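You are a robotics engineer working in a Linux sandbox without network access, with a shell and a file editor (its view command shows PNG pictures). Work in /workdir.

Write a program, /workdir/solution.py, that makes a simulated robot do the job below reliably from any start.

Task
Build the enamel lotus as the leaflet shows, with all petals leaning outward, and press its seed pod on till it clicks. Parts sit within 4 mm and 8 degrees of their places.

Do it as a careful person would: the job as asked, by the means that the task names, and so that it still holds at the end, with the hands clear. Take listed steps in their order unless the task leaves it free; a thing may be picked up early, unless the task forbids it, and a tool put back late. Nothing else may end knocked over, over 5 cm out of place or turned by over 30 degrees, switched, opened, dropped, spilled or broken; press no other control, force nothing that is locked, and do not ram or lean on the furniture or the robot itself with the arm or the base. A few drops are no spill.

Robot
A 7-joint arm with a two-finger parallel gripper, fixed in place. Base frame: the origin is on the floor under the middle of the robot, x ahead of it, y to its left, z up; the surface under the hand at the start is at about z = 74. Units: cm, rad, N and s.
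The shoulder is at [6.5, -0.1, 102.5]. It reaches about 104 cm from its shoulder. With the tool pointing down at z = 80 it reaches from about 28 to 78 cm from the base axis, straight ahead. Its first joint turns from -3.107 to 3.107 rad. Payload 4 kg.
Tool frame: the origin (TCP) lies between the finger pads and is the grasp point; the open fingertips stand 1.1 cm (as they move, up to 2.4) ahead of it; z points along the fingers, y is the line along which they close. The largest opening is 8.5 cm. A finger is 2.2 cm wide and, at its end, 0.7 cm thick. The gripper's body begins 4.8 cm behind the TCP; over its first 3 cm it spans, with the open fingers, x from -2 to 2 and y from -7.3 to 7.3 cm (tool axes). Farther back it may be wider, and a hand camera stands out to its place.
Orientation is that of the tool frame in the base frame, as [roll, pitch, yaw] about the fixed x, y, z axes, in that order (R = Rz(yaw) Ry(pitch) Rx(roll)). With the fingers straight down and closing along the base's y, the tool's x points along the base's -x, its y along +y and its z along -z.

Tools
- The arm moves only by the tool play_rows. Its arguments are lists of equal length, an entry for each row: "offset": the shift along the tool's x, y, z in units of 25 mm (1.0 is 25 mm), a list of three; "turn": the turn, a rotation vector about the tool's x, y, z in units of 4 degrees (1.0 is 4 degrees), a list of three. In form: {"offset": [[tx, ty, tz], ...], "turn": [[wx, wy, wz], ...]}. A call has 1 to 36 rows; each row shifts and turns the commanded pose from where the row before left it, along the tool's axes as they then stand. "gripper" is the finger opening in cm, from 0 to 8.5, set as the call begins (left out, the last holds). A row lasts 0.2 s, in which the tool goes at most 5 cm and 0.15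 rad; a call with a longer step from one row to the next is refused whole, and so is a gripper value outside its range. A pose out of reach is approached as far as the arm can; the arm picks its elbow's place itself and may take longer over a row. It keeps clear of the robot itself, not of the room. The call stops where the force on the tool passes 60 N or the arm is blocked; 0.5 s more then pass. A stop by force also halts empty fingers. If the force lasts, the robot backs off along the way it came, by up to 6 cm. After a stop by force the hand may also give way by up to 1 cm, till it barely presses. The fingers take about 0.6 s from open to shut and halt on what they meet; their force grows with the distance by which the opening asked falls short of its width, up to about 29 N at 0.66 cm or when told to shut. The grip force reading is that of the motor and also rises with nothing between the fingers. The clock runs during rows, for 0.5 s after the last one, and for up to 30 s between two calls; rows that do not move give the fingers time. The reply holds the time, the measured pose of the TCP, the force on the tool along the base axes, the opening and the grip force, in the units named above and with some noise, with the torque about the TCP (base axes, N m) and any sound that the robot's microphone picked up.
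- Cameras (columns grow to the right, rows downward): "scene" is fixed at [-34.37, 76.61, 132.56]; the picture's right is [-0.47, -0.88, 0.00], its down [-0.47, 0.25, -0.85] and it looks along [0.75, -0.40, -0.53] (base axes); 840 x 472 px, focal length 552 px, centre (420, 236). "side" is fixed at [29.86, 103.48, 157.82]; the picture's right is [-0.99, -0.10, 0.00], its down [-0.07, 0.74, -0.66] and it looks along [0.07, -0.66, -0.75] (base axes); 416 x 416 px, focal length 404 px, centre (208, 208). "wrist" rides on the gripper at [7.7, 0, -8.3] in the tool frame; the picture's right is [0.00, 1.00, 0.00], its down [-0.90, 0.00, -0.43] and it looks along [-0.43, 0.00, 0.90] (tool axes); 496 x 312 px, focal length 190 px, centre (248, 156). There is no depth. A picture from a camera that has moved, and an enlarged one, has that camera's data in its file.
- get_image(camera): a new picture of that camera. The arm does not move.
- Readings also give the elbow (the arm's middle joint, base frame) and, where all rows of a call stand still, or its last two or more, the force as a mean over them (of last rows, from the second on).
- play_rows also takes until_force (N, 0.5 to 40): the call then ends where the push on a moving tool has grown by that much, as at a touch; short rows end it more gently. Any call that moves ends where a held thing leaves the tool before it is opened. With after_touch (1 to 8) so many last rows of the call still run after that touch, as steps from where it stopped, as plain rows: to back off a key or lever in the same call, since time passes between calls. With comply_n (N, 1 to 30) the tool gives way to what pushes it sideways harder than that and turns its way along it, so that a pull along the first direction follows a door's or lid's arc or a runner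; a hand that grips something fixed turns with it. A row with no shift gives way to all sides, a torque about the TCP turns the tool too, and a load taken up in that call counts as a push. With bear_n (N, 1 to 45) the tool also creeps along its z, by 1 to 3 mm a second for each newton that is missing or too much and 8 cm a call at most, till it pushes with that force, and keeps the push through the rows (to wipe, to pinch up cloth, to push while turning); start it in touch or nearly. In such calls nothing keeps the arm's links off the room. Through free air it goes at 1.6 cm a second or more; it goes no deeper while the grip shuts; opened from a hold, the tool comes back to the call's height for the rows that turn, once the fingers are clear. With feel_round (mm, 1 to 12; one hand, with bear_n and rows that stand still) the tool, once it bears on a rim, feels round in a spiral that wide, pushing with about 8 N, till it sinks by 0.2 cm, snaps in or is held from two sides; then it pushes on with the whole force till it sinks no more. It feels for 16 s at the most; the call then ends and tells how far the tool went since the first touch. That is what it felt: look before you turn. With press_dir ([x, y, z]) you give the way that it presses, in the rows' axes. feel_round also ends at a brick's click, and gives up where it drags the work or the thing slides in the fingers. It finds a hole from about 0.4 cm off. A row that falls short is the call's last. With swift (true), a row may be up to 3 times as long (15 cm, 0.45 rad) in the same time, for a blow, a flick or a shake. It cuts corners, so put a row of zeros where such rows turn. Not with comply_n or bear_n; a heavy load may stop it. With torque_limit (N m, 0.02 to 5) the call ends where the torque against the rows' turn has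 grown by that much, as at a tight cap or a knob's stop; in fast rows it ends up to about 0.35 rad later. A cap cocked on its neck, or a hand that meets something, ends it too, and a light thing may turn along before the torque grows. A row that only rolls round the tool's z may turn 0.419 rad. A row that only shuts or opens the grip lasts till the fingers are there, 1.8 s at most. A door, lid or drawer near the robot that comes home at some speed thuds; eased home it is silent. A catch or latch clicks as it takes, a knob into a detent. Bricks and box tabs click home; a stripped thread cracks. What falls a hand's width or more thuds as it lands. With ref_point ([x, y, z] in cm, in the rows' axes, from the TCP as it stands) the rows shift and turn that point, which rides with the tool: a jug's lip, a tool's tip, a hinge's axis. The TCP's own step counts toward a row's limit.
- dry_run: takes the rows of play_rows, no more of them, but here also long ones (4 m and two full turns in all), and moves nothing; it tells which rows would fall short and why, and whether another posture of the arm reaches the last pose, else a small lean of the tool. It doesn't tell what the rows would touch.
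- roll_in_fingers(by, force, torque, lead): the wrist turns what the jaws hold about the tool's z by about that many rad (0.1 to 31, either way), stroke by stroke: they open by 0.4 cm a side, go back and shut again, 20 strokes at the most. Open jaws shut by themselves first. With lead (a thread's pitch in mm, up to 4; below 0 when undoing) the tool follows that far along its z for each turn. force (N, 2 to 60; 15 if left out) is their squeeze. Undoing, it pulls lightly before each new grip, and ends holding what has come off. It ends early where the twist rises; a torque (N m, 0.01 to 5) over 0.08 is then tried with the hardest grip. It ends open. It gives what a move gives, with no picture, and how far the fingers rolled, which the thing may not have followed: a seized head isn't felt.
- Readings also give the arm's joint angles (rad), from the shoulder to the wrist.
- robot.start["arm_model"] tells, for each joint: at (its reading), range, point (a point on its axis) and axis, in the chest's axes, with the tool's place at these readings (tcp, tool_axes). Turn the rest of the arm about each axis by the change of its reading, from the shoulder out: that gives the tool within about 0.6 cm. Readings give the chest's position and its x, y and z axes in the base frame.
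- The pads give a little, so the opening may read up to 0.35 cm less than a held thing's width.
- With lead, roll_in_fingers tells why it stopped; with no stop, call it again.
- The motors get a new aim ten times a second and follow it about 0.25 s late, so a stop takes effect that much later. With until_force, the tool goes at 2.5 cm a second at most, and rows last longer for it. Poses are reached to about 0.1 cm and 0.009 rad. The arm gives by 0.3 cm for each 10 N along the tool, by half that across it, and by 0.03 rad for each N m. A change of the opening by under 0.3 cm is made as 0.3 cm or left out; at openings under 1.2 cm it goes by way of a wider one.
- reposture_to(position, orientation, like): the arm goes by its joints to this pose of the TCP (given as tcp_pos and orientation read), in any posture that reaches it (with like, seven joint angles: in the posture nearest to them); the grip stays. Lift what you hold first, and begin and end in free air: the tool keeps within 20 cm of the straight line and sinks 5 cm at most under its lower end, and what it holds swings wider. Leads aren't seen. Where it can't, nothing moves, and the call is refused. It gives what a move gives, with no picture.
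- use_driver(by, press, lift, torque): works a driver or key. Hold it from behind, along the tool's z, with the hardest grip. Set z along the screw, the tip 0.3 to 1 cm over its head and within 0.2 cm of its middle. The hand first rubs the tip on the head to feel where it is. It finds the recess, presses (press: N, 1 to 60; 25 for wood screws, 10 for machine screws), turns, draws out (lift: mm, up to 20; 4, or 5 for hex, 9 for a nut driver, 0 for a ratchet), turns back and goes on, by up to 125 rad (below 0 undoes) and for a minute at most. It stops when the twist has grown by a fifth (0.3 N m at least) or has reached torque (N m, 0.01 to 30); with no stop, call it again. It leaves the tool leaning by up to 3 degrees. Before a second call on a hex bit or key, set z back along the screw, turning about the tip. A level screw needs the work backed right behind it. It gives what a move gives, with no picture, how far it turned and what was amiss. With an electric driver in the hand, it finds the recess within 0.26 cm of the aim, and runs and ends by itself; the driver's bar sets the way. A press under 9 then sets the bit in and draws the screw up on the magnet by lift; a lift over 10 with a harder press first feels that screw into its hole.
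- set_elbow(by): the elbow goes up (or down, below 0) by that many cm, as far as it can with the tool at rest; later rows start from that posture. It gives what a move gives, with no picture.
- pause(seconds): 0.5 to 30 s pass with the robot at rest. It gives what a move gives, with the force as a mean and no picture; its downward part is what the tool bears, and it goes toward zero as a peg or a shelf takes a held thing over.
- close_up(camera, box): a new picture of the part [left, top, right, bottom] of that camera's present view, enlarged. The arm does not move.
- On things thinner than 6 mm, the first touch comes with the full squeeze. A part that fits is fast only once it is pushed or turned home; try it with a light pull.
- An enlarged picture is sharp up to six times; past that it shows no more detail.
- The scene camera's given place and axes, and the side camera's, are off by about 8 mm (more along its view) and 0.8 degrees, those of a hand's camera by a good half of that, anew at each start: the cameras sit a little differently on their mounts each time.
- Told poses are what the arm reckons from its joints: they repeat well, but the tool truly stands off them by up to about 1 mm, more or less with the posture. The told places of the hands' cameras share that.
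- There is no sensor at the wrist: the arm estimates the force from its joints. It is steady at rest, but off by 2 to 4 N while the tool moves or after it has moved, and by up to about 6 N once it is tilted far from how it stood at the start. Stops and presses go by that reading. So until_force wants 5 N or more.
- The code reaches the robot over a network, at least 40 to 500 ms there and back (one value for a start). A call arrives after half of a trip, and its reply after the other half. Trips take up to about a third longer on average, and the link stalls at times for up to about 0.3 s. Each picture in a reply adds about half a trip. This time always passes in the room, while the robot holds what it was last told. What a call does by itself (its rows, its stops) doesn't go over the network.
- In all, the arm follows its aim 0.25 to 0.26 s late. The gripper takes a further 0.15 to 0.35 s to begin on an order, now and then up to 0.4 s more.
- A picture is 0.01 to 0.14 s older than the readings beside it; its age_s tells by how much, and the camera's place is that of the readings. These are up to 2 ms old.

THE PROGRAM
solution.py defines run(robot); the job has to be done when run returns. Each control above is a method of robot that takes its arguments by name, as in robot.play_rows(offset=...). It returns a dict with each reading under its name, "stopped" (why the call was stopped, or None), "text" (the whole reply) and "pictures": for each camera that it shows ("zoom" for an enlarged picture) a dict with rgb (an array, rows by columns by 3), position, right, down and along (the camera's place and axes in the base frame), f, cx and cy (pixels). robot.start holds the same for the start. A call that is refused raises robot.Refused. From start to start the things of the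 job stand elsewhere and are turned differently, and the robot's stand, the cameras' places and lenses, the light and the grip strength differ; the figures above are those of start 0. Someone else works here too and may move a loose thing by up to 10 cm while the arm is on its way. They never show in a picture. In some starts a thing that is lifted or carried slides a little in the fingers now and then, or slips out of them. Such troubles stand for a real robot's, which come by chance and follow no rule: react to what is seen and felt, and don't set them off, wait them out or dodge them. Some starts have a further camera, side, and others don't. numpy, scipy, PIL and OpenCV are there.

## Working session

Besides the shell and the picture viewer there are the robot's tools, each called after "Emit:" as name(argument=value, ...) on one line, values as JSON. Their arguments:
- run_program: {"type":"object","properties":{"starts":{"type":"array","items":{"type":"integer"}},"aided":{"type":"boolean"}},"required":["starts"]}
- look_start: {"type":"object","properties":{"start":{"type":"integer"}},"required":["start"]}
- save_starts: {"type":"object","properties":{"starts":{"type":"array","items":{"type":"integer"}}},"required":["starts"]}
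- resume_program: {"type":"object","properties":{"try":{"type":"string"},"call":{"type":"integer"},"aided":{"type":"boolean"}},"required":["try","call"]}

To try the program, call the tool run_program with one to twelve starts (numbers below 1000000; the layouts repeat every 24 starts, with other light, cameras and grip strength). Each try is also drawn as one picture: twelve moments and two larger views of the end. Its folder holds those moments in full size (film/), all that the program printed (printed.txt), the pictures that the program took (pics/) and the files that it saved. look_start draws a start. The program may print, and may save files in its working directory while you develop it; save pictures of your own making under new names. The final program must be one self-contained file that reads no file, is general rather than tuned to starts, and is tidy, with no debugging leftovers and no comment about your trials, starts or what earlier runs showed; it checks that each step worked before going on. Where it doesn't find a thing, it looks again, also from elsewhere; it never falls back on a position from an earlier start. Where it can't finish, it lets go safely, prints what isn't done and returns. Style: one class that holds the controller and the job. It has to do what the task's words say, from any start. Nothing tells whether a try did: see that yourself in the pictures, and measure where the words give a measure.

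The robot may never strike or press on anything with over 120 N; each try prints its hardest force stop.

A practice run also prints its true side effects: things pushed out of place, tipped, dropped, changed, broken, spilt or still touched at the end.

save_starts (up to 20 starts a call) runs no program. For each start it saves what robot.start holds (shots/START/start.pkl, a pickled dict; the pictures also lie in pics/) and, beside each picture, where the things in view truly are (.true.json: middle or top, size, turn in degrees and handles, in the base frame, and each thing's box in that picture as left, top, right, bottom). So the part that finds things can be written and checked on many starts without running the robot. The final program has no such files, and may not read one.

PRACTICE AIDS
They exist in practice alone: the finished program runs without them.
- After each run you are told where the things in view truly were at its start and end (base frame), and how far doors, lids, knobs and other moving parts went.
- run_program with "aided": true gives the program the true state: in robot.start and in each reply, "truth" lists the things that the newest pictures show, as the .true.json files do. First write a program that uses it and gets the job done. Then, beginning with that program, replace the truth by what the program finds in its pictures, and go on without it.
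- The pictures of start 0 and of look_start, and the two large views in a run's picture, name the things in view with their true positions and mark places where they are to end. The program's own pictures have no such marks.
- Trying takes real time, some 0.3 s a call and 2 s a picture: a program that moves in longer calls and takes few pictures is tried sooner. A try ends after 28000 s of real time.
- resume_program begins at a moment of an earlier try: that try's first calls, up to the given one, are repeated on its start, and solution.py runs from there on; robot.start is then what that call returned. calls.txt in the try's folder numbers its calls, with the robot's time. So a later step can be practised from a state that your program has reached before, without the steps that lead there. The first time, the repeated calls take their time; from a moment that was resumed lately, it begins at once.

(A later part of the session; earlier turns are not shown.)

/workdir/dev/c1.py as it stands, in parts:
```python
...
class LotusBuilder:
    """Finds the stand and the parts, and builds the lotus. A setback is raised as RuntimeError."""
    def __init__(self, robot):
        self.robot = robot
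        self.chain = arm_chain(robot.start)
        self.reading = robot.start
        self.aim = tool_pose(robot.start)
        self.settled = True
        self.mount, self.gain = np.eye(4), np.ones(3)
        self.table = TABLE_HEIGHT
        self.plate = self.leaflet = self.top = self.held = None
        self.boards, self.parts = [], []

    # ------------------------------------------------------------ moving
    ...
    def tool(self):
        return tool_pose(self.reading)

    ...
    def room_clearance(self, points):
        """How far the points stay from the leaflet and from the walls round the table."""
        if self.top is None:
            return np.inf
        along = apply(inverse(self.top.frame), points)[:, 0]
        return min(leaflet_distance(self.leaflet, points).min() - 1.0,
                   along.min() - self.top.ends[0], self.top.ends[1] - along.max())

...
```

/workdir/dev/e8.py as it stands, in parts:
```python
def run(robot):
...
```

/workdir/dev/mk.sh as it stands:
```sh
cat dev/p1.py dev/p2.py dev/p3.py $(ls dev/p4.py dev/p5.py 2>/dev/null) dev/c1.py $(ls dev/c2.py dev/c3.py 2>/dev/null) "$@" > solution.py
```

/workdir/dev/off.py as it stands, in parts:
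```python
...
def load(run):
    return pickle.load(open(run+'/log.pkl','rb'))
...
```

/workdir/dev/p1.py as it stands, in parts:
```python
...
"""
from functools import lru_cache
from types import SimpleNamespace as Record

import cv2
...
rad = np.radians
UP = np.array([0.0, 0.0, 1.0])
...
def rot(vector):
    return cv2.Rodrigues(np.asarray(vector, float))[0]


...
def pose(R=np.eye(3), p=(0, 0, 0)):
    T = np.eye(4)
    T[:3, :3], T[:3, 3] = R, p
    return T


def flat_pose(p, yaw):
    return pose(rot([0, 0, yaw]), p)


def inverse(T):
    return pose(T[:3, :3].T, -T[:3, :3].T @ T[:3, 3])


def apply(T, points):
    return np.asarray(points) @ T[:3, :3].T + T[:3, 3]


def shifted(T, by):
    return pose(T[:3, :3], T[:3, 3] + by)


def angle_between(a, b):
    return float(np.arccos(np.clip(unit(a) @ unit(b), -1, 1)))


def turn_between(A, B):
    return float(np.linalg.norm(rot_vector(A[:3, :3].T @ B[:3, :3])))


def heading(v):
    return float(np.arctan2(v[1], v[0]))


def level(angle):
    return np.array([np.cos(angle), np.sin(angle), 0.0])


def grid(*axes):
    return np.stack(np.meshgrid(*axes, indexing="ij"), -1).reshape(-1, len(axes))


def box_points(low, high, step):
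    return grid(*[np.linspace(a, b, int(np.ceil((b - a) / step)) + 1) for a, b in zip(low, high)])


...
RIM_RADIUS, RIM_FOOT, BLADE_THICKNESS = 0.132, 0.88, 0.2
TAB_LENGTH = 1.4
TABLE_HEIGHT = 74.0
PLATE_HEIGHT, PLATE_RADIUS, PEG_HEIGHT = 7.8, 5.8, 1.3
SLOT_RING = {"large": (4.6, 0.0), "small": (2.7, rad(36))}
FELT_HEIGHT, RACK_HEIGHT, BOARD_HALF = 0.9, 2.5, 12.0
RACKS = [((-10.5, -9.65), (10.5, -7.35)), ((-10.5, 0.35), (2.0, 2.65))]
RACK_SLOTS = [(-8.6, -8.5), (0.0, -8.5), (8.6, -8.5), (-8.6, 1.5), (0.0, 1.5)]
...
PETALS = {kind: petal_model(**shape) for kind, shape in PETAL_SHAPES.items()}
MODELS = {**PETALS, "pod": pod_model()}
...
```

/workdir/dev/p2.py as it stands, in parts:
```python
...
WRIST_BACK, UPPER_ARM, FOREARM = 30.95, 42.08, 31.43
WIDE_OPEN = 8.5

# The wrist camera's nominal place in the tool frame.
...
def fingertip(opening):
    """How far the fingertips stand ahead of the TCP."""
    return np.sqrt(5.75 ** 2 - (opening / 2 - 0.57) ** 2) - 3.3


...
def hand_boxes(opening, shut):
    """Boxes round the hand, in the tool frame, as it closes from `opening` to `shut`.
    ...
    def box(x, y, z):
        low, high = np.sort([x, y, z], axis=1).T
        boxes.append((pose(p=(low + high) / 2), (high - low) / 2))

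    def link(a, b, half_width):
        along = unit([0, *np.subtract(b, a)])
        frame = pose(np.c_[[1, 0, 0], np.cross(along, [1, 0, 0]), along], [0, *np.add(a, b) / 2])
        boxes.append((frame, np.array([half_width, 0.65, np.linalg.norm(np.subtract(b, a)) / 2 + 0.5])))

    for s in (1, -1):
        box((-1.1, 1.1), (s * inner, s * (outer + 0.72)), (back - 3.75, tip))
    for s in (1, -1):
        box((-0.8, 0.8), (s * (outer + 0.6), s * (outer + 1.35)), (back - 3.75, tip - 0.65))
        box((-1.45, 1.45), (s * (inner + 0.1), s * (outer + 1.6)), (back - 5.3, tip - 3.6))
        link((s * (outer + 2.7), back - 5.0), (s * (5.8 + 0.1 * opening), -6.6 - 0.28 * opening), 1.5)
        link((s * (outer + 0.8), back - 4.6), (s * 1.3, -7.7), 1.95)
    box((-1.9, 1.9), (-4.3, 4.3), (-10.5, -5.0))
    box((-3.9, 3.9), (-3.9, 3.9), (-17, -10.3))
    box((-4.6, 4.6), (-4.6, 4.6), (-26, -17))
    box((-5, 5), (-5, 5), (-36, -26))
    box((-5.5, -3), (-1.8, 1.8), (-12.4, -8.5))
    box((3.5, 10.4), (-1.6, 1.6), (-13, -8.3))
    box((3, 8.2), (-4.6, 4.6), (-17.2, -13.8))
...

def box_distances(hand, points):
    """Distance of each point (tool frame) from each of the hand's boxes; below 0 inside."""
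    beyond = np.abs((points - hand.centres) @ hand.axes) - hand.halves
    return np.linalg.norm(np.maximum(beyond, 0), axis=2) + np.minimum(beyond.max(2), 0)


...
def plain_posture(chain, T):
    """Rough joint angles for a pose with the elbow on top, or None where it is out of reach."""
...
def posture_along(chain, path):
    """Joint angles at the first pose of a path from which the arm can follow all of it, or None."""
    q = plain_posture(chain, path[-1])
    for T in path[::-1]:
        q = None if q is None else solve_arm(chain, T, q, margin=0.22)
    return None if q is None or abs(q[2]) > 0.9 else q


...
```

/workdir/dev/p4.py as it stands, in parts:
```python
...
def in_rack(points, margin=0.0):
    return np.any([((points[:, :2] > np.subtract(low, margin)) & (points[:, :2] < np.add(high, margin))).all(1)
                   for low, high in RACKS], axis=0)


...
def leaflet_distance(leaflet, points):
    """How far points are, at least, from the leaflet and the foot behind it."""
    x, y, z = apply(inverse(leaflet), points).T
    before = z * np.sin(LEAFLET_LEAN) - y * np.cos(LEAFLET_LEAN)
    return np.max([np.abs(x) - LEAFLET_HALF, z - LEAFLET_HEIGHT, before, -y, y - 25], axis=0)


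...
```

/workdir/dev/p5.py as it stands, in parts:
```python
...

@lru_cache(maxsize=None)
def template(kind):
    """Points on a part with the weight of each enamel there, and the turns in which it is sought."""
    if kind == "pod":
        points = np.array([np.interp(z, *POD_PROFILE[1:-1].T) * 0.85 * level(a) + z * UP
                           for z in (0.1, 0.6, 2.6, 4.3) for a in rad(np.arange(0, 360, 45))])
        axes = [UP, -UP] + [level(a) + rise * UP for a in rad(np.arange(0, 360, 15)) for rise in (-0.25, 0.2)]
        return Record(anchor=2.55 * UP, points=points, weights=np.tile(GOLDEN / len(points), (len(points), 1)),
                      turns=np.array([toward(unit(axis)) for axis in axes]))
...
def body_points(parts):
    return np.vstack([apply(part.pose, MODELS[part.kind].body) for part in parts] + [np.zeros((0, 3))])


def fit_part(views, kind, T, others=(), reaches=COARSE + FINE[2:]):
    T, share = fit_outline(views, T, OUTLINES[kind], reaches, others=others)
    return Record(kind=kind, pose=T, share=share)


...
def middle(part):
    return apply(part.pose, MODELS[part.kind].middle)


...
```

View /workdir/v/a.png

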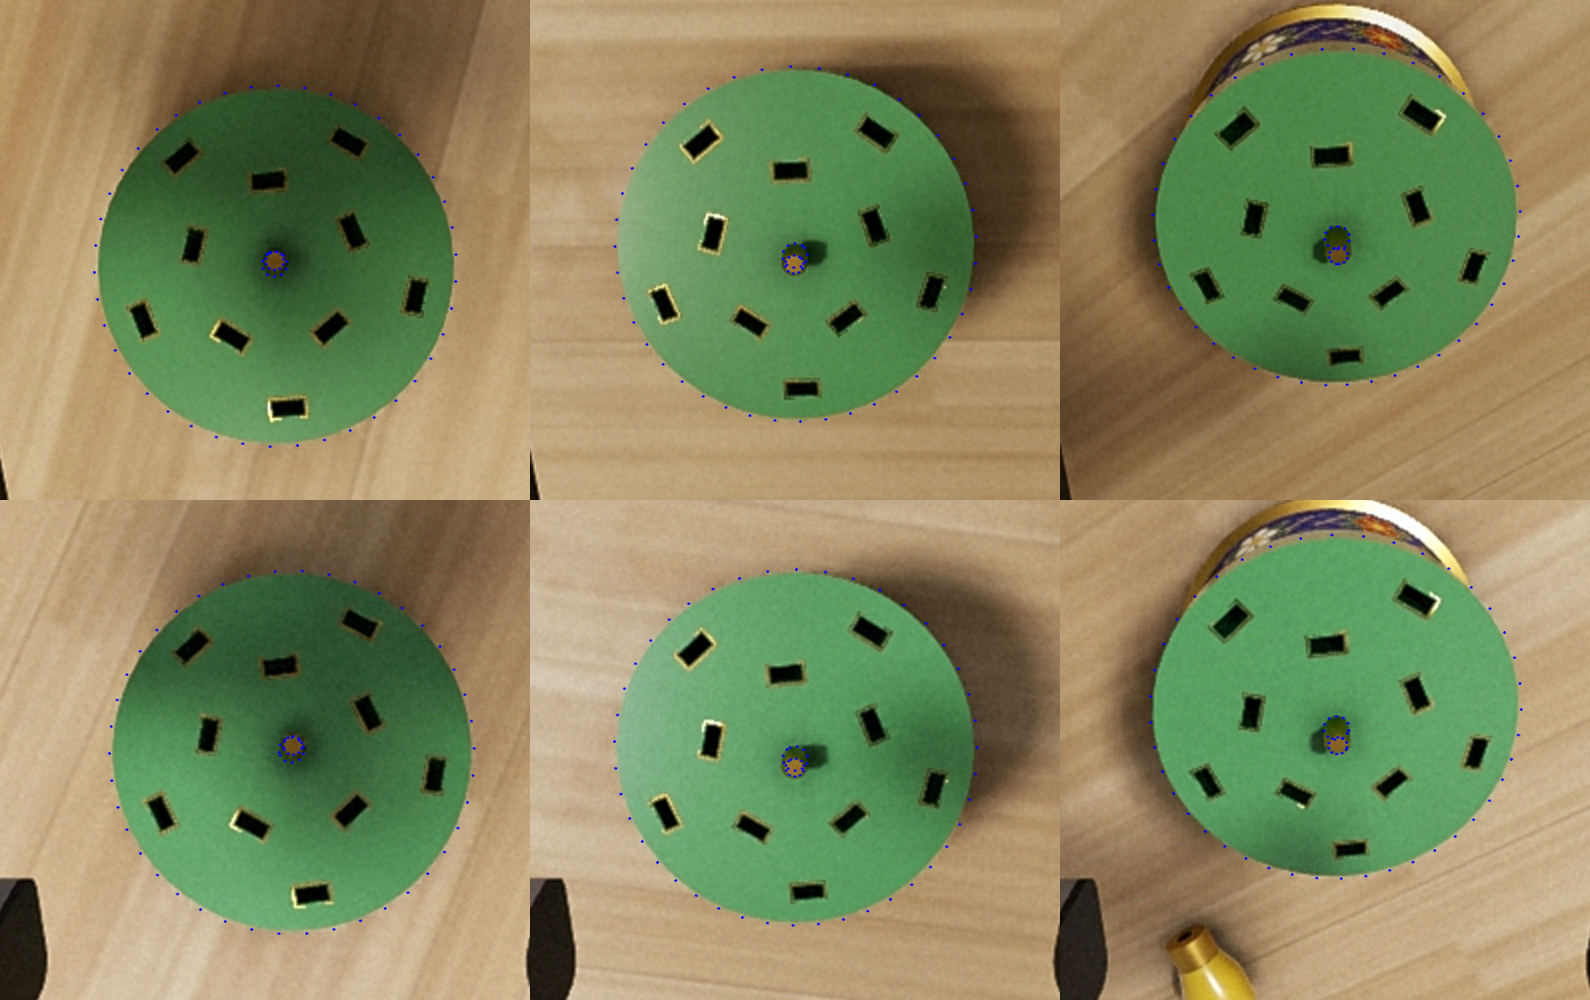

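```bash
cd /workdir && sed -i 's/PLATE_HEIGHT, PLATE_RADIUS, PEG_HEIGHT = 7.8, 5.8, 1.3/PLATE_HEIGHT, PLATE_RADIUS, PEG_HEIGHT = 7.8, 5.71, 1.3/' dev/p1.py && cat > dev/p6.py <<'EOF'


# ---------------------------------------------------------------- planning holds and places

REST_PITCH = {"large": rad(50.5), "small": rad(70), "pod": 0.0}
BODY_RADIUS, PAD_HALF, JAW_GAP, RELEASE_GAP = 0.1, 1.1, 0.9, 0.5
DETOUR = {"stand": 0.0, "rack": 0.45, "table": 0.9}


def outline_points(low, high, z):
    points = box_points((*low, z), (*high, z), 0.3)
    return points[(np.isclose(points[:, :2], low) | np.isclose(points[:, :2], high)).any(1)]


BOARD_POINTS = np.vstack([outline_points((-BOARD_HALF,) * 2, (BOARD_HALF,) * 2, FELT_HEIGHT - BODY_RADIUS)]
                         + [outline_points(low, high, RACK_HEIGHT - BODY_RADIUS) for low, high in RACKS])
STAND_POINTS = np.array([5.9 * level(a) - z * UP for a in rad(np.arange(0, 360, 6)) for z in np.arange(0.1, 7.5)]
                        + [0.3 * level(a) + z * UP for a in rad(np.arange(0, 360, 60)) for z in (0.4, 0.8, 1.2)])


@lru_cache(maxsize=None)
def holds(kind):
    """The ways to hold a part, with the fingertips level with the two places that they are to press."""
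    m = MODELS[kind]
    if kind == "pod":
        families = [(m.waist, m.width, UP, range(0, 181, 10), range(-180, 180, 10), (0,), 0.0)]
    else:
        flat = round(np.degrees(REST_PITCH[kind]), -1)
        families = [(m.waist, m.width, m.blade[:3, 0], range(-180, 180, 10), (0, 7, -7, 15, -15, 25, -25), (0, 0.55, -0.55), 0.0),
                    (0.2 * UP, 1.36, m.blade[:3, 0], flat + np.arange(-180, 180, 15), (0, 12, -12, 25, -25), (0.8, -0.8), 0.25)]
    found = []
    for centre, width, axis, pitches, rolls, offsets, cost in families:
        for pitch, roll, offset in grid(rad(pitches), rad(rolls), offsets):
            R = rot(axis * roll) @ rot([0, np.pi - pitch, 0])
            across = R[:, 1] if kind == "pod" else np.array([0.0, 1.0, 0.0])
            contacts = (np.outer([0.5, -0.5], width * across) @ R) + [offset, 0, 0]
            found.append(Record(R=R, tips=centre - offset * R[:, 0], contacts=contacts, width=width, pitch=pitch,
                                cost=cost + (0 if kind == "pod" else 0.6 * abs(roll)),
                                wings=m.body[np.abs(m.body[:, 1]) > width / 2 + 0.2]))
    return found


def firmness(contacts, depth):
    """How well the pads cover the places that they press, with the fingertips `depth` beyond them."""
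    inside = min((depth - contacts[:, 2]).min(), (PAD_HALF + 0.2 - np.abs(contacts[:, 0])).min())
    return min(inside, 0.5 + 0.5 * (inside - 0.5), 0.75)


class Scene:
    """Something."""
EOF
python - <<'EOF'
s=open('/workdir/dev/p6.py').read()
s=s[:s.index('\n\nclass Scene')]
open('/workdir/dev/p6.py','w').write(s)
EOF
cat > dev/c2.py <<'EOF'

    # ------------------------------------------------------------ planning

    def floor(self, points):
        """The height of the table, board, rack or plate under each point."""
        heights = np.full(len(points), self.table)
        for board in self.boards:
            local = apply(inverse(board), points)
            heights += np.where(in_rack(local), RACK_HEIGHT, FELT_HEIGHT * (np.abs(local[:, :2]).max(1) < BOARD_HALF))
        return heights + PLATE_HEIGHT * (np.linalg.norm(points[:, :2] - self.plate[:2, 3], axis=1) < PLATE_RADIUS)

    def seated_parts(self):
        return [Record(kind=kind, pose=self.plate @ T) for (kind, _), T in self.flower.items()]

    def other_points(self, skip=None):
        return body_points([part for part in self.parts if part is not skip] + self.seated_parts())

    def obstacles(self, near, radius, skip=None):
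        """Points on the parts, the boards and the stand round a place."""
        points = np.vstack([self.other_points(skip), apply(self.plate, STAND_POINTS),
                            *(apply(board, BOARD_POINTS) for board in self.boards)])
        return points[np.linalg.norm(points - near, axis=1) < radius]

    def gaps(self, T, hand, points):
        """How far the hand's boxes stay from the points, and how far its corners stay over the floor."""
        corners = apply(T, hand.corners)
        apart = box_distances(hand, apply(inverse(T), points)).min(1, initial=9) - BODY_RADIUS
        return apart, (corners[:, 2] - self.floor(corners)).reshape(-1, 8).min(1)

    def hand_gap(self, T, hand, points):
        """The least room that the fingers have; below 0 too where the rest of the hand has under 0.8 cm."""
        gaps = np.minimum(*self.gaps(T, hand, points))
        return min(gaps[:4].min(), gaps[4:].min() - 0.8, self.room_clearance(apply(T, hand.corners)) - 2)

    def grasps(self, part, near=None):
        """The ways in which the fingers get at a part, best first; with `near`, those like that tool pose."""
        points = self.obstacles(middle(part), 9, part)
        found = []
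        for hold in holds(part.kind):
            R = part.pose[:3, :3] @ hold.R
            tilt = angle_between(R[:, 2], -UP)
            if tilt > 1.0 or abs(R[2, 1]) > 0.55 or (near is not None and min(
                    angle_between(R[:, 2], near[:3, 2]) + angle_between(sign * R[:, 1], near[:3, 1])
                    for sign in (1, -1)) > 0.4):
                continue
            shut = round(2 * hold.contacts[0, 1], 1)
            hand = finger_boxes(round(shut + JAW_GAP, 1), shut)
            level_with = pose(R, apply(part.pose, hold.tips) - fingertip(shut) * R[:, 2])
            corners = apply(level_with, hand.corners)
            depth = min(1.3, (corners[:, 2] - self.floor(corners) - 0.06).min() / -R[2, 2])
            around = np.vstack([points, apply(part.pose, hold.wings)])
            while firmness(hold.contacts, depth) > 0.15:
                T = shifted(level_with, depth * R[:, 2])
                apart = self.gaps(T, hand, around)[0].min()
                if apart > 0.03:
                    worth = firmness(hold.contacts, depth) - hold.cost - 0.12 * tilt ** 2 + 0.5 * min(apart - 0.3, 0)
                    for turned in (T, T @ flat_pose((0, 0, 0), np.pi)):
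                        doubt = sum(0.4 * (turn_between(turned, bad) < 0.3) for bad in self.failed_grasps
                                    if np.linalg.norm(bad[:3, 3] - T[:3, 3]) < 1.5)
                        found.append(Record(part=part, tool=turned, shut=shut, worth=worth - doubt,
                                            grip=inverse(turned) @ part.pose))
                    break
                depth -= 0.15
        return sorted(found, key=lambda grasp: -grasp.worth)

    def grasp_posture(self, grasp):
        """The posture from which the arm can carry out a grasp, or None."""
        T = grasp.tool
        if plain_posture(self.chain, T) is None:
            return None
        hand = hand_boxes(round(grasp.shut + JAW_GAP, 1), grasp.shut)
        points = self.obstacles(T[:3, 3], 30, grasp.part)[::2]
        back = shifted(T, -BACK_OFF * T[:3, 2])
        path = [self.raised(back, 6), back, T, shifted(T, 3 * UP)]
        if min(self.hand_gap(step, hand, points) for step in path + [self.raised(T, 10)]) < 0:
            return None
        return posture_along(self.chain, path)

    def raised(self, T, rise):
        """A pose higher up, and nearer the robot where the arm would not reach that."""
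        wrist = T[:3, 3] + rise * UP - WRIST_BACK * T[:3, 2] - self.chain.shoulder
        return shifted(T, rise * UP - max(0, np.linalg.norm(wrist) - 70) * 1.1 * level(heading(wrist)))

    def goals(self, kind, skip=None):
        """The free places where a part of this kind may go: on the stand, in a rack, or on the table."""
        spins = rad(np.arange(0, 360, 15))
        if kind == "pod":
            goals = [Record(on="stand", key=(kind, 0), pose=self.plate @ flat_pose(POD_SEAT * UP, a)) for a in spins]
        else:
            goals = [Record(on="stand", key=(kind, k), pose=self.plate @ T)
                     for k, T in enumerate(slot_poses(kind)) if (kind, k) not in self.flower]
            goals += [Record(on="rack", key=k, pose=board @ flat_pose((x, y, RACK_HEIGHT), side * np.pi / 2))
                      for k, board in enumerate(self.boards) for x, y in RACK_SLOTS for side in (1, -1)]
        body, loose = MODELS[kind].body, cKDTree(body_points([part for part in self.parts if part is not skip]))
        goals = [goal for goal in goals if goal.on == "stand" or all(
            loose.query(apply(goal.pose, body) + rise * UP)[0].min() > 1.5 for rise in (0, 3))]
        rest = rot([0, REST_PITCH[kind], 0])
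        rest = pose(rest, -rest @ MODELS[kind].middle * [1, 1, 0] - ((body @ rest.T)[:, 2].min() - 0.1) * UP)
        for spot in self.free_spots(skip):
            goals += [Record(on="table", key=None, pose=flat_pose(spot + drop * UP, spin) @ rest, drop=drop)
                      for spin in spins[::2] for drop in ((0.0,) if kind == "pod" else (0.05, 0.7))]
        for goal in goals:
            goal.points = self.obstacles(goal.pose[:3, 3], 26, skip)
            goal.cost = DETOUR[goal.on] + self.awkwardness(kind, goal)
        return sorted(goals, key=lambda goal: goal.cost)

    def awkwardness(self, kind, goal):
        """A measure of how ill a place serves to take the part up again."""
        if goal.on == "stand":
            return 0.0
        out = goal.pose[:3, 3] - self.chain.shoulder
        cost = 0.01 * max(0, abs(np.hypot(*out[:2]) - 55) - 7) + 0.2 * getattr(goal, "drop", 0)
        if goal.on == "table" and kind != "pod":
            cost += 0.1 * abs(angle_between(goal.pose[:3, 0] * [1, 1, 0], -level(heading(out))) - 1.0)
        return cost

    def free_spots(self, skip=None):
        """A few level places with free room round them, within easy reach."""
        spots = apply(self.top.frame, grid(np.arange(self.top.ends[0] + 16, self.top.ends[1] - 16, 2.0),
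                                           np.arange(10, 42, 2.0), [0.0]))
        spots[:, 2] = self.floor(spots)
        room = cKDTree(self.obstacles(spots.mean(0), 200, skip)[:, :2]).query(spots[:, :2])[0]
        room = np.minimum(room, np.minimum(leaflet_distance(self.leaflet, spots) - 8,
                                           np.linalg.norm(spots[:, :2] - self.plate[:2, 3], axis=1) - 14))
        worth = np.minimum(room, 7) - 0.15 * np.abs(np.linalg.norm(spots[:, :2] - self.chain.shoulder[:2], axis=1) - 55)
        found = []
        while len(found) < 3 and worth.max() > 0:
            found.append(spots[worth.argmax()])
            worth[np.linalg.norm(spots - found[-1], axis=1) < 12] = 0
        return found

    def placing(self, grip, shut, goal, least):
        """What it is worth to put a part held like this at a goal, and the posture for it; None if under `least`."""
        T = goal.pose @ inverse(grip)
        tilt = angle_between(T[:3, 2], -UP)
        worth = -goal.cost - 0.12 * tilt ** 2
        pressing = goal.on == "stand" and goal.key[0] == "pod"
        if worth <= least or tilt > (0.2 if pressing else 1.25) or plain_posture(self.chain, T) is None:
            return None
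        hand = hand_boxes(round(shut + RELEASE_GAP, 1), shut)
        gap = self.hand_gap(T, hand, goal.points)
        if gap > 0:
            gap = min(gap, *(self.hand_gap(shifted(T, rise * UP), hand, goal.points) for rise in (1.2, 3, 7)))
        worth += 0.0 if goal.on == "table" else min(gap - 0.25, 0)
        if gap < 0.02 or worth <= least:
            return None
        posture = posture_along(self.chain, [self.raised(T, 10), shifted(T, 3 * UP), T])
        return None if posture is None else Record(goal=goal, worth=worth, posture=posture)

    def best_placing(self, grip, shut, goals, least=-9.0):
        best = None
        for goal in goals:
            if -goal.cost > least:
                best = self.placing(grip, shut, goal, least) or best
                least = best.worth if best else least
        return best

    def covered(self, part):
        """Whether another part lies in the way up."""
        others = self.other_points(part)
        body = body_points([part])
        return len(others) and min(cKDTree(others).query(body + rise * UP)[0].min() for rise in (0.8, 1.5, 2.5, 4)) < 0.25

    def plan(self, parts, near=None):
        """The best grasp of one of these parts, with a place to take it to; or None."""
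        best = None
        for part in parts:
            goals = self.goals(part.kind, part)
            if part.moves:
                goals = [goal for goal in goals if goal.on != part.came_to] or goals
            hindrance = 1.5 * self.covered(part)
            for grasp in self.grasps(part, near):
                least = (best.worth if best else -9.0) + 0.01 - grasp.worth + hindrance
                if least >= 0:
                    break
                posture = self.grasp_posture(grasp)
                placing = None if posture is None else self.best_placing(grasp.grip, grasp.shut, goals, least)
                if placing:
                    best = Record(grasp=grasp, posture=posture, goal=placing.goal,
                                  worth=grasp.worth + placing.worth - hindrance)
        return best
EOF
python - <<'EOF'
s=open('/workdir/dev/p2.py').read()
s=s.replace('''def box_distances(hand, points):''','''@lru_cache(maxsize=None)
def finger_boxes(opening, shut):
    """The same for the fingers' ends alone."""
    hand = hand_boxes(opening, shut)
    return Record(axes=hand.axes[:6], centres=hand.centres[:6], halves=hand.halves[:6], corners=hand.corners[:48])


def box_distances(hand, points):''')
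s=s.replace('''    for s in (1, -1):
        box((-0.8, 0.8), (s * (outer + 0.6), s * (outer + 1.35)), (back - 3.75, tip - 0.65))
        box((-1.45, 1.45), (s * (inner + 0.1), s * (outer + 1.6)), (back - 5.3, tip - 3.6))
''','''    for s in (1, -1):
        box((-0.8, 0.8), (s * (outer + 0.6), s * (outer + 1.35)), (back - 3.75, tip - 0.65))
    for s in (1, -1):
        box((-1.45, 1.45), (s * (inner + 0.1), s * (outer + 1.6)), (back - 5.3, tip - 3.6))
    for s in (1, -1):
''')
s=s.replace("WIDE_OPEN = 8.5\n","WIDE_OPEN, BACK_OFF = 8.5, 6.0\n")
open('/workdir/dev/p2.py','w').write(s)
s=open('/workdir/dev/c1.py').read()
s=s.replace("        self.boards, self.parts = [], []\n","        self.boards, self.parts, self.failed_grasps = [], [], []\n        self.flower = {}\n")
open('/workdir/dev/c1.py','w').write(s)
s=open('/workdir/dev/p5.py').read()
s=s.replace("return Record(kind=kind, pose=T, share=share)","return Record(kind=kind, pose=T, share=share, moves=0, came_to=None)")
open('/workdir/dev/p5.py','w').write(s)
s=open('/workdir/dev/p1.py').read()
s=s.replace("TAB_LENGTH = 1.4\n","TAB_LENGTH, POD_SEAT = 1.4, 0.0\n")
open('/workdir/dev/p1.py','w').write(s)
EOF
sed -i 's/dev\/p4.py dev\/p5.py/dev\/p4.py dev\/p5.py dev\/p6.py/' dev/mk.sh; sed -i "s/'p5',/'p5','p6',/" dev/off.py
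cat > dev/t7.py <<'EOF'
exec(open('dev/off.py').read())
A=pickle.load(open('dev/parts.pkl','rb'))
def rundir(n): return f'runs/015_start{n}' if n<10 else f'runs/016_start{n}'
def world(n):
    L=load(rundir(n)); b=LotusBuilder(Record(start=L['start'])); b.top,b.leaflet,b.plate,b.boards=L['top'],L['leaflet'],L['plate'],L['boards']; b.table=b.plate[2,3]-7.8
    b.parts=A[n]
    for p in b.parts:
        p.moves=0; p.came_to=None; w=body_points([p]); p.pose=shifted(p.pose,-np.clip((w[:,2]-b.floor(w)).min()-.1,-.6,.3)*UP)
    return b
if __name__=='__main__':
  for n in [int(a) for a in sys.argv[1:]] or range(20):
    if n==6 : continue
    b=world(n); o=[]; t0=time.time()
    for kind in MODELS:
        for _ in range(16):
            P=[p for p in b.parts if p.kind==kind]
            if not P: break
            pl=b.plan(P)
            if not pl: o.append('NONE'+str([middle(p).round(0) for p in P])); b.parts=[p for p in b.parts if p.kind!=kind]; break
            g=pl.grasp; p=g.part; z=(inverse(g.grip))[:3,2]
            o.append('%s%s%s%d/%.1f'%(kind[0],pl.goal.on[0].upper(),'c' if g.shut<2 else '',np.degrees(angle_between(g.tool[:3,2],-UP)),g.worth))
            if pl.goal.on=='stand': b.flower[pl.goal.key]=inverse(b.plate)@pl.goal.pose; b.parts=[q for q in b.parts if q is not p]
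            else: p.pose=shifted(pl.goal.pose,-getattr(pl.goal,'drop',0)*UP); p.moves+=1; p.came_to=pl.goal.on
    print(n,' '.join(o),'%.0fs'%(time.time()-t0),flush=True)
EOF
export OMP_NUM_THREADS=1; timeout 500 python dev/t7.py 0 1
```

```text
0 lS13/0.7 lTc2/0.2 lS0/0.7 lTc32/0.0 lS0/0.7 lTc29/-0.1 lS0/0.7 lTc22/-0.2 lS20/0.6 sS1/0.7 sS7/0.7 sR51/0.1 sS10/0.4 sTc42/0.1 sR0/0.6 sT29/0.6 sR0/0.6 sT29/0.6 sR0/0.6 sT29/0.6 sR0/0.6 sT29/0.6 sR0/0.6 sT29/0.6 sR0/0.6 pT22/0.7 pS0/0.8 131s
1 lS2/0.6 lS20/0.5 lS2/0.5 lS2/0.2 lR15/0.5 lS0/0.8 sS22/0.4 sR40/0.4 sS0/0.8 sR14/0.3 sS10/0.4 sTc28/-0.2 sR0/0.6 sT29/0.6 sR0/0.6 sT29/0.6 sR0/0.6 sT29/0.6 sR0/0.6 sT29/0.6 sR0/0.6 sT29/0.6 pT27/0.7 pS0/0.8 110s
```

```bash
cd /workdir && cat > /tmp/t.py <<'EOF'
__name__='x'
exec(open('dev/t7.py').read())
b=world(1); b.parts=[]
for kind in ('small','large'):
  b.flower={(k,i):T for k in (PETALS if kind=='small' else ['large']) for i,T in enumerate(slot_poses(k)) if (k,i)!=(kind,0)}
  S=b.plate@slot_poses(kind)[0]; pts=b.obstacles(S[:3,3],26); m=PETALS[kind]; shut=round(m.width,1)
  for flip in (0,np.pi):
    for depth,off in ((.45,0),(.45,.55),(.45,-.55),(.8,0),(1.3,0)):
      o=[]
      for beta in range(-30,71,10):
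        R=rot([0,np.pi-rad(beta),0]); T=S@pose(R,m.waist-off*R[:,0]+(depth-fingertip(shut))*R[:,2])@flat_pose((0,0,0),flip)
        g=np.min([np.minimum(*b.gaps(shifted(T,r*UP),hand_boxes(shut+.5,shut),pts)) for r in (0,1.2,3)],0); o.append('%5.2f/%4.1f'%(g[:4].min(),g[4:].min()))
      print(kind[0],int(flip),depth,'%5.2f'%off,' '.join(o))
EOF
python /tmp/t.py
```

```text
s 0 0.45  0.00 -0.01/ 1.5 -0.02/ 1.8 -0.09/ 1.3 -0.15/ 0.9 -0.23/ 0.7 -0.36/ 0.6 -0.42/ 0.3 -0.42/ 0.2 -0.42/-1.3 -0.42/-1.7 -0.42/-1.7
s 0 0.45  0.55  0.05/ 1.1  0.04/ 1.8  0.10/ 1.6  0.14/ 1.2  0.13/ 0.8  0.10/ 0.6 -0.09/ 0.4 -0.23/ 0.2 -0.28/-1.3 -0.42/-1.7 -0.42/-1.7
s 0 0.45 -0.55 -0.17/ 1.8 -0.28/ 1.6 -0.28/ 1.1 -0.42/ 0.8 -0.42/ 0.7 -0.42/ 0.6 -0.42/ 0.3 -0.42/ 0.2 -0.46/-1.3 -0.46/-1.7 -0.46/-1.8
s 0 0.8  0.00 -0.10/ 1.2 -0.10/ 1.5 -0.16/ 1.1 -0.16/ 0.7 -0.23/ 0.5 -0.36/ 0.4 -0.42/-0.0 -0.42/-0.2 -0.42/-1.6 -0.42/-1.7 -0.42/-1.7
s 0 1.3  0.00 -0.24/ 0.9 -0.22/ 1.0 -0.21/ 0.7 -0.21/ 0.4 -0.23/ 0.3 -0.36/-0.1 -0.42/-0.4 -0.42/-0.6 -0.42/-1.7 -0.42/-1.7 -0.42/-1.7
s 3 0.45  0.00 -0.01/ 1.5 -0.02/ 1.8 -0.09/ 1.3 -0.15/ 0.9 -0.23/ 0.7 -0.36/ 0.6 -0.42/ 0.3 -0.42/ 0.2 -0.42/-0.0 -0.42/-0.3 -0.42/-1.6
s 3 0.45  0.55  0.05/ 1.1  0.04/ 1.8  0.10/ 1.6  0.14/ 1.2  0.13/ 0.8  0.10/ 0.6 -0.09/ 0.4 -0.23/ 0.2 -0.28/ 0.0 -0.42/-0.2 -0.42/-1.3
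s 3 0.45 -0.55 -0.17/ 1.8 -0.28/ 1.6 -0.28/ 1.1 -0.42/ 0.8 -0.42/ 0.7 -0.42/ 0.6 -0.42/ 0.3 -0.42/ 0.2 -0.46/-0.0 -0.46/-0.9 -0.46/-1.8
s 3 0.8  0.00 -0.10/ 1.2 -0.10/ 1.5 -0.16/ 1.1 -0.16/ 0.7 -0.23/ 0.5 -0.36/ 0.4 -0.42/-0.0 -0.42/-0.2 -0.42/-0.3 -0.42/-0.6 -0.42/-1.6
s 3 1.3  0.00 -0.24/ 0.9 -0.22/ 1.0 -0.21/ 0.7 -0.21/ 0.4 -0.23/ 0.3 -0.36/-0.1 -0.42/-0.4 -0.42/-0.6 -0.42/-0.6 -0.42/-0.6 -0.42/-1.6
l 0 0.45  0.00  2.47/ 4.4  2.41/ 4.1  2.33/ 3.8  2.26/ 3.4  2.23/ 3.0  2.17/ 2.6  2.06/ 2.2  1.92/ 0.9  1.75/ 0.2  1.57/ 0.1  1.38/-1.4
l 0 0.45  0.55  2.73/ 4.6  2.74/ 4.3  2.73/ 3.9  2.69/ 3.6  2.66/ 3.2  2.59/ 2.8  2.46/ 2.4  2.29/ 1.4  2.09/ 0.2  1.87/ 0.1  1.66/-1.4
l 0 0.45 -0.55  2.28/ 4.4  2.12/ 4.0  1.99/ 3.7  1.90/ 3.3  1.84/ 2.9  1.80/ 2.5  1.72/ 2.2  1.60/ 0.6  1.46/ 0.2  1.31/ 0.1  1.15/-1.4
l 0 0.8  0.00  2.30/ 4.1  2.25/ 3.8  2.23/ 3.5  2.23/ 3.1  2.23/ 2.7  2.17/ 2.3  2.06/ 1.9  1.92/ 0.8  1.75/ 0.2  1.57/-0.2  1.38/-3.3
l 0 1.3  0.00  2.06/ 3.7  2.08/ 3.4  2.13/ 3.1  2.01/ 2.7  1.95/ 2.3  1.98/ 1.9  2.06/ 1.5  1.92/ 0.7  1.75/ 0.2  1.57/-0.7  1.38/-3.5
l 3 0.45  0.00  2.47/ 4.4  2.41/ 4.1  2.33/ 3.8  2.26/ 3.4  2.23/ 3.0  2.17/ 2.6  2.06/ 2.2  1.92/ 2.0  1.75/ 1.8  1.57/ 1.4  1.38/-0.0
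l 3 0.45  0.55  2.73/ 4.6  2.74/ 4.3  2.73/ 3.9  2.69/ 3.6  2.66/ 3.2  2.59/ 2.8  2.46/ 2.4  2.29/ 2.0  2.09/ 1.8  1.87/ 1.6  1.66/ 0.1
l 3 0.45 -0.55  2.28/ 4.4  2.12/ 4.0  1.99/ 3.7  1.90/ 3.3  1.84/ 2.9  1.80/ 2.5  1.72/ 2.2  1.60/ 2.0  1.46/ 1.6  1.31/ 1.1  1.15/-0.3
l 3 0.8  0.00  2.30/ 4.1  2.25/ 3.8  2.23/ 3.5  2.23/ 3.1  2.23/ 2.7  2.17/ 2.3  2.06/ 1.9  1.92/ 1.7  1.75/ 1.5  1.57/ 1.1  1.38/-0.0
l 3 1.3  0.00  2.06/ 3.7  2.08/ 3.4  2.13/ 3.1  2.01/ 2.7  1.95/ 2.3  1.98/ 1.9  2.06/ 1.5  1.92/ 1.2  1.75/ 1.0  1.57/ 0.7  1.38/-0.0
```

```bash
cd /workdir && python - <<'EOF'
s=open('dev/c2.py').read()
s=s.replace('''        corners = apply(T, hand.corners)
        apart = box_distances(hand, apply(inverse(T), points)).min(1, initial=9) - BODY_RADIUS
''','''        corners, local = apply(T, hand.corners), apply(inverse(T), points)
        local = local[((local > hand.corners.min(0) - 1) & (local < hand.corners.max(0) + 1)).all(1)]
        apart = box_distances(hand, local).min(1, initial=1.0) - BODY_RADIUS
''')
s=s.replace("gaps[4:].min() - 0.8,","gaps[4:].min() - 0.5,").replace("has under 0.8 cm","has under 0.5 cm")
s=s.replace('''                                            grip=inverse(turned) @ part.pose))
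                    break
                depth -= 0.15
''','''                                            grip=inverse(turned) @ part.pose))
                    if depth < 0.75 or part.kind != "small":
                        break
                    depth = 0.65
                depth -= 0.15
''')
a=s.index('    def goals('); b=s.index('    def free_spots')
s=s[:a]+'''    def goals(self, kind, skip=None):
        """The free places where a part of this kind may go, on the stand, in a rack or on the table; best first."""
        spins, body, goals = rad(np.arange(0, 360, 15)), MODELS[kind].body, []

        def add(on, key, poses, costs):
            out = np.linalg.norm(poses[0][:2, 3] - self.chain.shoulder[:2])
            detour = DETOUR[on] + (on != "stand") * 0.01 * max(0, abs(out - 55) - 7)
            points = self.obstacles(poses[0][:3, 3], 26, skip)
            goals.extend(Record(on=on, key=key, pose=T, points=points, cost=detour + cost) for T, cost in zip(poses, costs))

        if kind == "pod":
            add("stand", (kind, 0), [self.plate @ flat_pose(POD_SEAT * UP, spin) for spin in spins], 0 * spins)
        else:
            for k, slot in enumerate(slot_poses(kind)):
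                if (kind, k) not in self.flower:
                    add("stand", (kind, k), [self.plate @ slot], [0])
            loose = cKDTree(self.other_points(skip))
            for k, board in enumerate(self.boards):
                for (x, y), side in product(RACK_SLOTS, (1, -1)):
                    T = board @ flat_pose((x, y, RACK_HEIGHT), side * np.pi / 2)
                    if min(loose.query(apply(T, body) + rise * UP)[0].min() for rise in (0, 3)) > 1.5:
                        add("rack", k, [T], [0])
        rest = rot([0, REST_PITCH[kind], 0])
        rest = pose(rest, -rest @ MODELS[kind].middle * [1, 1, 0] - ((body @ rest.T)[:, 2].min() - BODY_RADIUS) * UP)
        for spot in self.free_spots(skip):
            inward = heading(self.chain.shoulder - spot)
            for drop in (0.0,) if kind == "pod" else (0.05, 0.7):
                add("table", None, [flat_pose(spot + drop * UP, inward + spin) @ rest for spin in spins[::2]],
                    0.2 * drop + 0.1 * np.abs(np.abs(spins[::2] - np.pi) - 2.0))
        return sorted(goals, key=lambda goal: goal.cost)

'''+s[b:]
s=s.replace("if gap > 0:\n","if gap > -0.05:\n").replace("if gap < 0.02 or worth","if gap < (-0.05 if goal.on == \"stand\" else 0.03) or worth")
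s=s.replace("min(gap - 0.25, 0)","1.5 * min(gap - 0.25, 0)")
s=s.replace('''            goals = self.goals(part.kind, part)
            if part.moves:
                goals = [goal for goal in goals if goal.on != part.came_to] or goals
''','''            goals = [goal for goal in self.goals(part.kind, part) if goal.on != part.came_to]
''')
open('dev/c2.py','w').write(s)
s=open('dev/p1.py').read().replace("from functools import lru_cache\n","from functools import lru_cache\nfrom itertools import product\n"); open('dev/p1.py','w').write(s)
s=open('dev/p5.py').read().replace("moves=0, ",""); open('dev/p5.py','w').write(s)
s=open('dev/p6.py').read().replace("(0, 0.55, -0.55), 0.0","(0, 0.45, -0.45, 0.75), 0.0"); open('dev/p6.py','w').write(s)
s=open('dev/t7.py').read().replace("p.pose=shifted(pl.goal.pose,-getattr(pl.goal,'drop',0)*UP); p.moves+=1;","p.pose=pl.goal.pose; w=body_points([p]); p.pose=shifted(p.pose,-(pl.goal.on=='table')*((w[:,2]-b.floor(w)).min()-.1)*UP);"); open('dev/t7.py','w').write(s)
EOF
export OMP_NUM_THREADS=1; cat > /tmp/prof.py <<'EOF'
import cProfile,pstats,sys
sys.argv=['x','1']
cProfile.run(open('dev/t7.py').read(),'/tmp/p'); pstats.Stats('/tmp/p').sort_stats('cumtime').print_stats(16)
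EOF
python /tmp/prof.py | grep -v '^$' | cut -c1-200 | grep -v method
```

```text
1 lS2/0.6 lS20/0.5 lS2/0.4 lS2/0.2 lR15/0.5 lS0/0.8 sS42/0.4 sR40/0.4 sS0/0.8 sR14/0.3 sS0/0.5 sTc28/-0.2 sR0/0.6 sS0/0.5 NONE[array([57., 14., 75.])] pT27/0.7 pS0/0.8 35s
Sat Dec 26 08:03:35 2026    /tmp/p
         11705926 function calls (11674410 primitive calls) in 35.795 seconds
   Ordered by: cumulative time
   List reduced from 2640 to 16 due to restriction <16>
   ncalls  tottime  percall  cumtime  percall filename:lineno(function)
       17    0.034    0.002   34.739    2.043 <string>:1308(plan)
     2167    0.048    0.000   16.631    0.008 <string>:1212(grasp_posture)
     1339    0.027    0.000   11.451    0.009 <string>:314(posture_along)
     5112    1.354    0.000   11.135    0.002 <string>:279(solve_arm)
       44    0.782    0.018   10.046    0.228 <string>:1179(grasps)
    15834    0.719    0.000    8.874    0.001 <string>:1167(gaps)
     9715    0.079    0.000    7.964    0.001 <string>:1174(hand_gap)
    31716    1.299    0.000    6.719    0.000 <string>:1147(floor)
     1211    0.100    0.000    5.669    0.005 <string>:1294(best_placing)
    15980    0.135    0.000    5.570    0.000 <string>:1276(placing)
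     8478    0.013    0.000    4.220    0.000 <string>:1221(<genexpr>)
    16092    1.744    0.000    3.743    0.000 <string>:268(forward)
    15834    1.056    0.000    3.182    0.000 <string>:240(box_distances)
```

```bash
cd /workdir && export OMP_NUM_THREADS=1; (python dev/t7.py 0 2 3 4 5 7 8 9 10 > /tmp/a.txt &  python dev/t7.py 11 12 13 14 15 16 17 18 19 > /tmp/b.txt; wait); cat /tmp/a.txt /tmp/b.txt | sed 's/array//g'
```

```text
0 lS13/0.7 lTc2/0.2 lS0/0.6 lTc32/0.0 lS0/0.7 lTc29/-0.1 lS0/0.7 lTc22/-0.2 lS20/0.7 sS1/0.7 sS17/0.7 sR51/0.1 sS0/0.5 sTc42/0.1 sR0/0.6 sS0/0.5 sTc19/-0.0 sR0/0.6 sS0/0.5 pT22/0.7 NONE[([ 5., 58., 77.])] 48s
2 lS23/0.7 lS15/0.7 lS2/0.6 lS15/0.4 lTc38/0.1 lS20/0.7 sS19/0.1 sT4/0.7 sS29/0.4 sT9/0.4 sR0/0.6 sS0/0.5 sR43/0.0 sS0/0.5 sTc15/0.2 sR0/0.6 sS0/0.5 NONE[([86., 18., 76.])] 30s
3 lS17/0.7 lS8/0.7 lS4/0.5 lS12/0.4 lTc22/0.2 lS0/0.7 sS5/0.2 sT3/0.7 sS29/0.4 sR14/0.3 sS0/0.5 sTc24/0.1 sR0/0.6 sS0/0.5 NONE[([79., 16., 74.])] pT31/0.7 pS0/0.8 26s
4 lS0/0.7 lS12/0.7 lS2/0.7 lS2/0.7 lR8/0.7 lS0/0.8 sR3/0.3 sS0/0.8 sR8/0.1 sS0/0.8 sT12/0.5 sR0/0.6 sS0/0.5 sTc5/0.2 sR0/0.6 sS0/0.5 sTc13/-0.1 sR0/0.6 sS0/0.5 pT12/0.7 NONE[([50., 30., 78.])] 60s
5 lS1/0.7 lS4/0.6 lS21/0.5 lS13/0.2 lR3/0.2 lS0/0.8 sS16/0.2 sS18/0.1 sR26/0.4 sS0/0.5 sTc2/0.2 sR0/0.6 sS0/0.5 sTc29/0.0 sR0/0.6 sS0/0.5 pT9/0.7 NONE[([55., 27., 77.])] 52s
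7 lS10/0.5 lS5/0.4 lS12/0.0 lR12/0.2 lS0/0.8 lTc3/0.2 lS20/0.7 sS21/0.3 sS29/0.1 sR3/0.4 sS0/0.5 sTc32/-0.0 sR0/0.6 sS0/0.5 NONE[([60.,  1., 76.])] NONE[([77., 13., 77.])] 22s
8 lS11/0.7 lS9/0.7 lS5/0.5 lS13/0.1 lT39/0.6 lS10/0.7 sR4/0.5 sS0/0.8 sR19/0.4 sS0/0.8 sTc6/0.2 sR0/0.6 sS0/0.5 sTc5/0.1 sR0/0.6 sS0/0.5 NONE[([ 72., -16.,  75.])] pT24/0.7 pS0/0.8 39s
9 lS1/0.7 lS8/0.7 lS2/0.4 lR14/0.7 lS0/0.8 lR15/0.1 lS0/0.8 sS30/0.4 sS45/0.0 sR23/0.2 sS0/0.5 sT27/0.3 sR0/0.6 sS0/0.5 sTc1/0.1 sR0/0.6 sS0/0.5 pT22/0.7 NONE[([ 3., 60., 77.])] 48s
10 lS16/0.7 lS38/0.6 lS5/0.6 lS28/0.5 lTc30/-0.3 lS20/0.7 sS47/0.4 sS25/0.3 sR18/0.4 sS0/0.5 sR2/0.3 sS0/0.5 sTc25/0.2 sR0/0.6 sS0/0.5 NONE[([81., 10., 76.])] 32s
11 lS3/0.7 lS12/0.5 lS5/0.6 lS30/0.4 lTc45/0.2 lS0/0.7 sR3/0.1 sS0/0.8 sR3/0.1 sS0/0.8 sTc17/-0.2 sR0/0.6 sS0/0.5 NONE[([73.,  8., 75.]), ([57.,  7., 74.])] pT20/0.7 pS0/0.8 21s
12 lS1/0.6 lS12/0.5 lS9/0.5 lTc13/0.0 lS0/0.7 lTc39/-0.0 lS30/0.6 sS1/0.7 sS27/0.6 sT11/0.5 sR0/0.6 sS0/0.5 sTc14/0.1 sR0/0.6 sS0/0.5 NONE[([71., 20., 75.])] NONE[([75., 10., 77.])] 32s
13 lS2/0.7 lS3/0.5 lS23/0.1 lTc8/-0.1 lS0/0.7 lTc31/-0.2 lS30/0.6 sS34/-0.1 sR2/0.4 sS0/0.8 sR8/0.1 sS0/0.5 sR1/0.1 sS0/0.5 sT6/0.3 sR0/0.6 sS0/0.5 pT31/0.7 NONE[([64., -1., 77.])] 52s
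14 lS1/0.7 lS2/0.6 lS10/0.3 lS3/0.1 lTc24/-0.3 lS20/0.7 sT19/0.3 sR10/0.5 sS0/0.8 sTc21/0.0 sR10/0.5 sS0/0.8 sTc19/-0.2 sR10/0.5 sS0/0.5 sTc29/-0.2 sR10/0.5 sS0/0.5 NONE[([58.,  6., 74.])] pT8/0.7 pS0/0.8 26s
15 lS6/0.7 lS10/0.7 lS23/0.7 lS10/0.6 lS3/0.4 sS15/0.5 sS9/0.4 sR25/0.4 sS0/0.5 sT7/0.4 sR0/0.6 sS0/0.5 sTc18/0.2 sR0/0.6 sS0/0.5 pT15/0.7 NONE[([42., 56., 77.])] 50s
16 lS35/0.6 lS21/0.5 lS3/0.3 lTc5/0.2 lS0/0.7 lTc22/-0.2 lS20/0.7 sS12/0.4 sT1/0.7 sS40/0.3 sT6/0.7 sR0/0.6 sS0/0.5 sTc2/0.2 sR0/0.6 sS0/0.5 NONE[([71., 31., 74.])] pT29/0.7 pS9/0.7 44s
17 lS40/0.5 lS21/0.4 lTc16/0.2 lS20/0.7 lTc26/-0.2 lS20/0.7 lTc4/-0.2 lS20/0.7 sS15/0.3 sR9/0.4 sS0/0.8 sR2/0.4 sS0/0.5 sTc19/0.2 sR10/0.5 sS0/0.5 NONE[([ 50., -30.,  74.])] pT32/0.7 pS0/0.8 32s
18 lS11/0.6 lS7/0.5 lS13/0.5 lS9/0.3 lR12/0.0 lS0/0.8 sS1/0.7 sS19/0.6 sR3/0.4 sS0/0.5 sTc32/0.0 sR0/0.6 sS0/0.5 sTc4/-0.2 sR0/0.6 sS0/0.5 pT29/0.7 NONE[([32., 48., 77.])] 45s
19 lS7/0.7 lS2/0.6 lS31/0.5 lS35/0.5 lTc2/0.2 lS0/0.7 sS10/0.3 sS3/0.1 sT23/0.5 sR0/0.6 sS0/0.5 sT7/0.3 sR0/0.6 sS0/0.5 sT18/0.1 sR0/0.6 sS0/0.5 NONE[([89.,  8., 76.])] 33s
```

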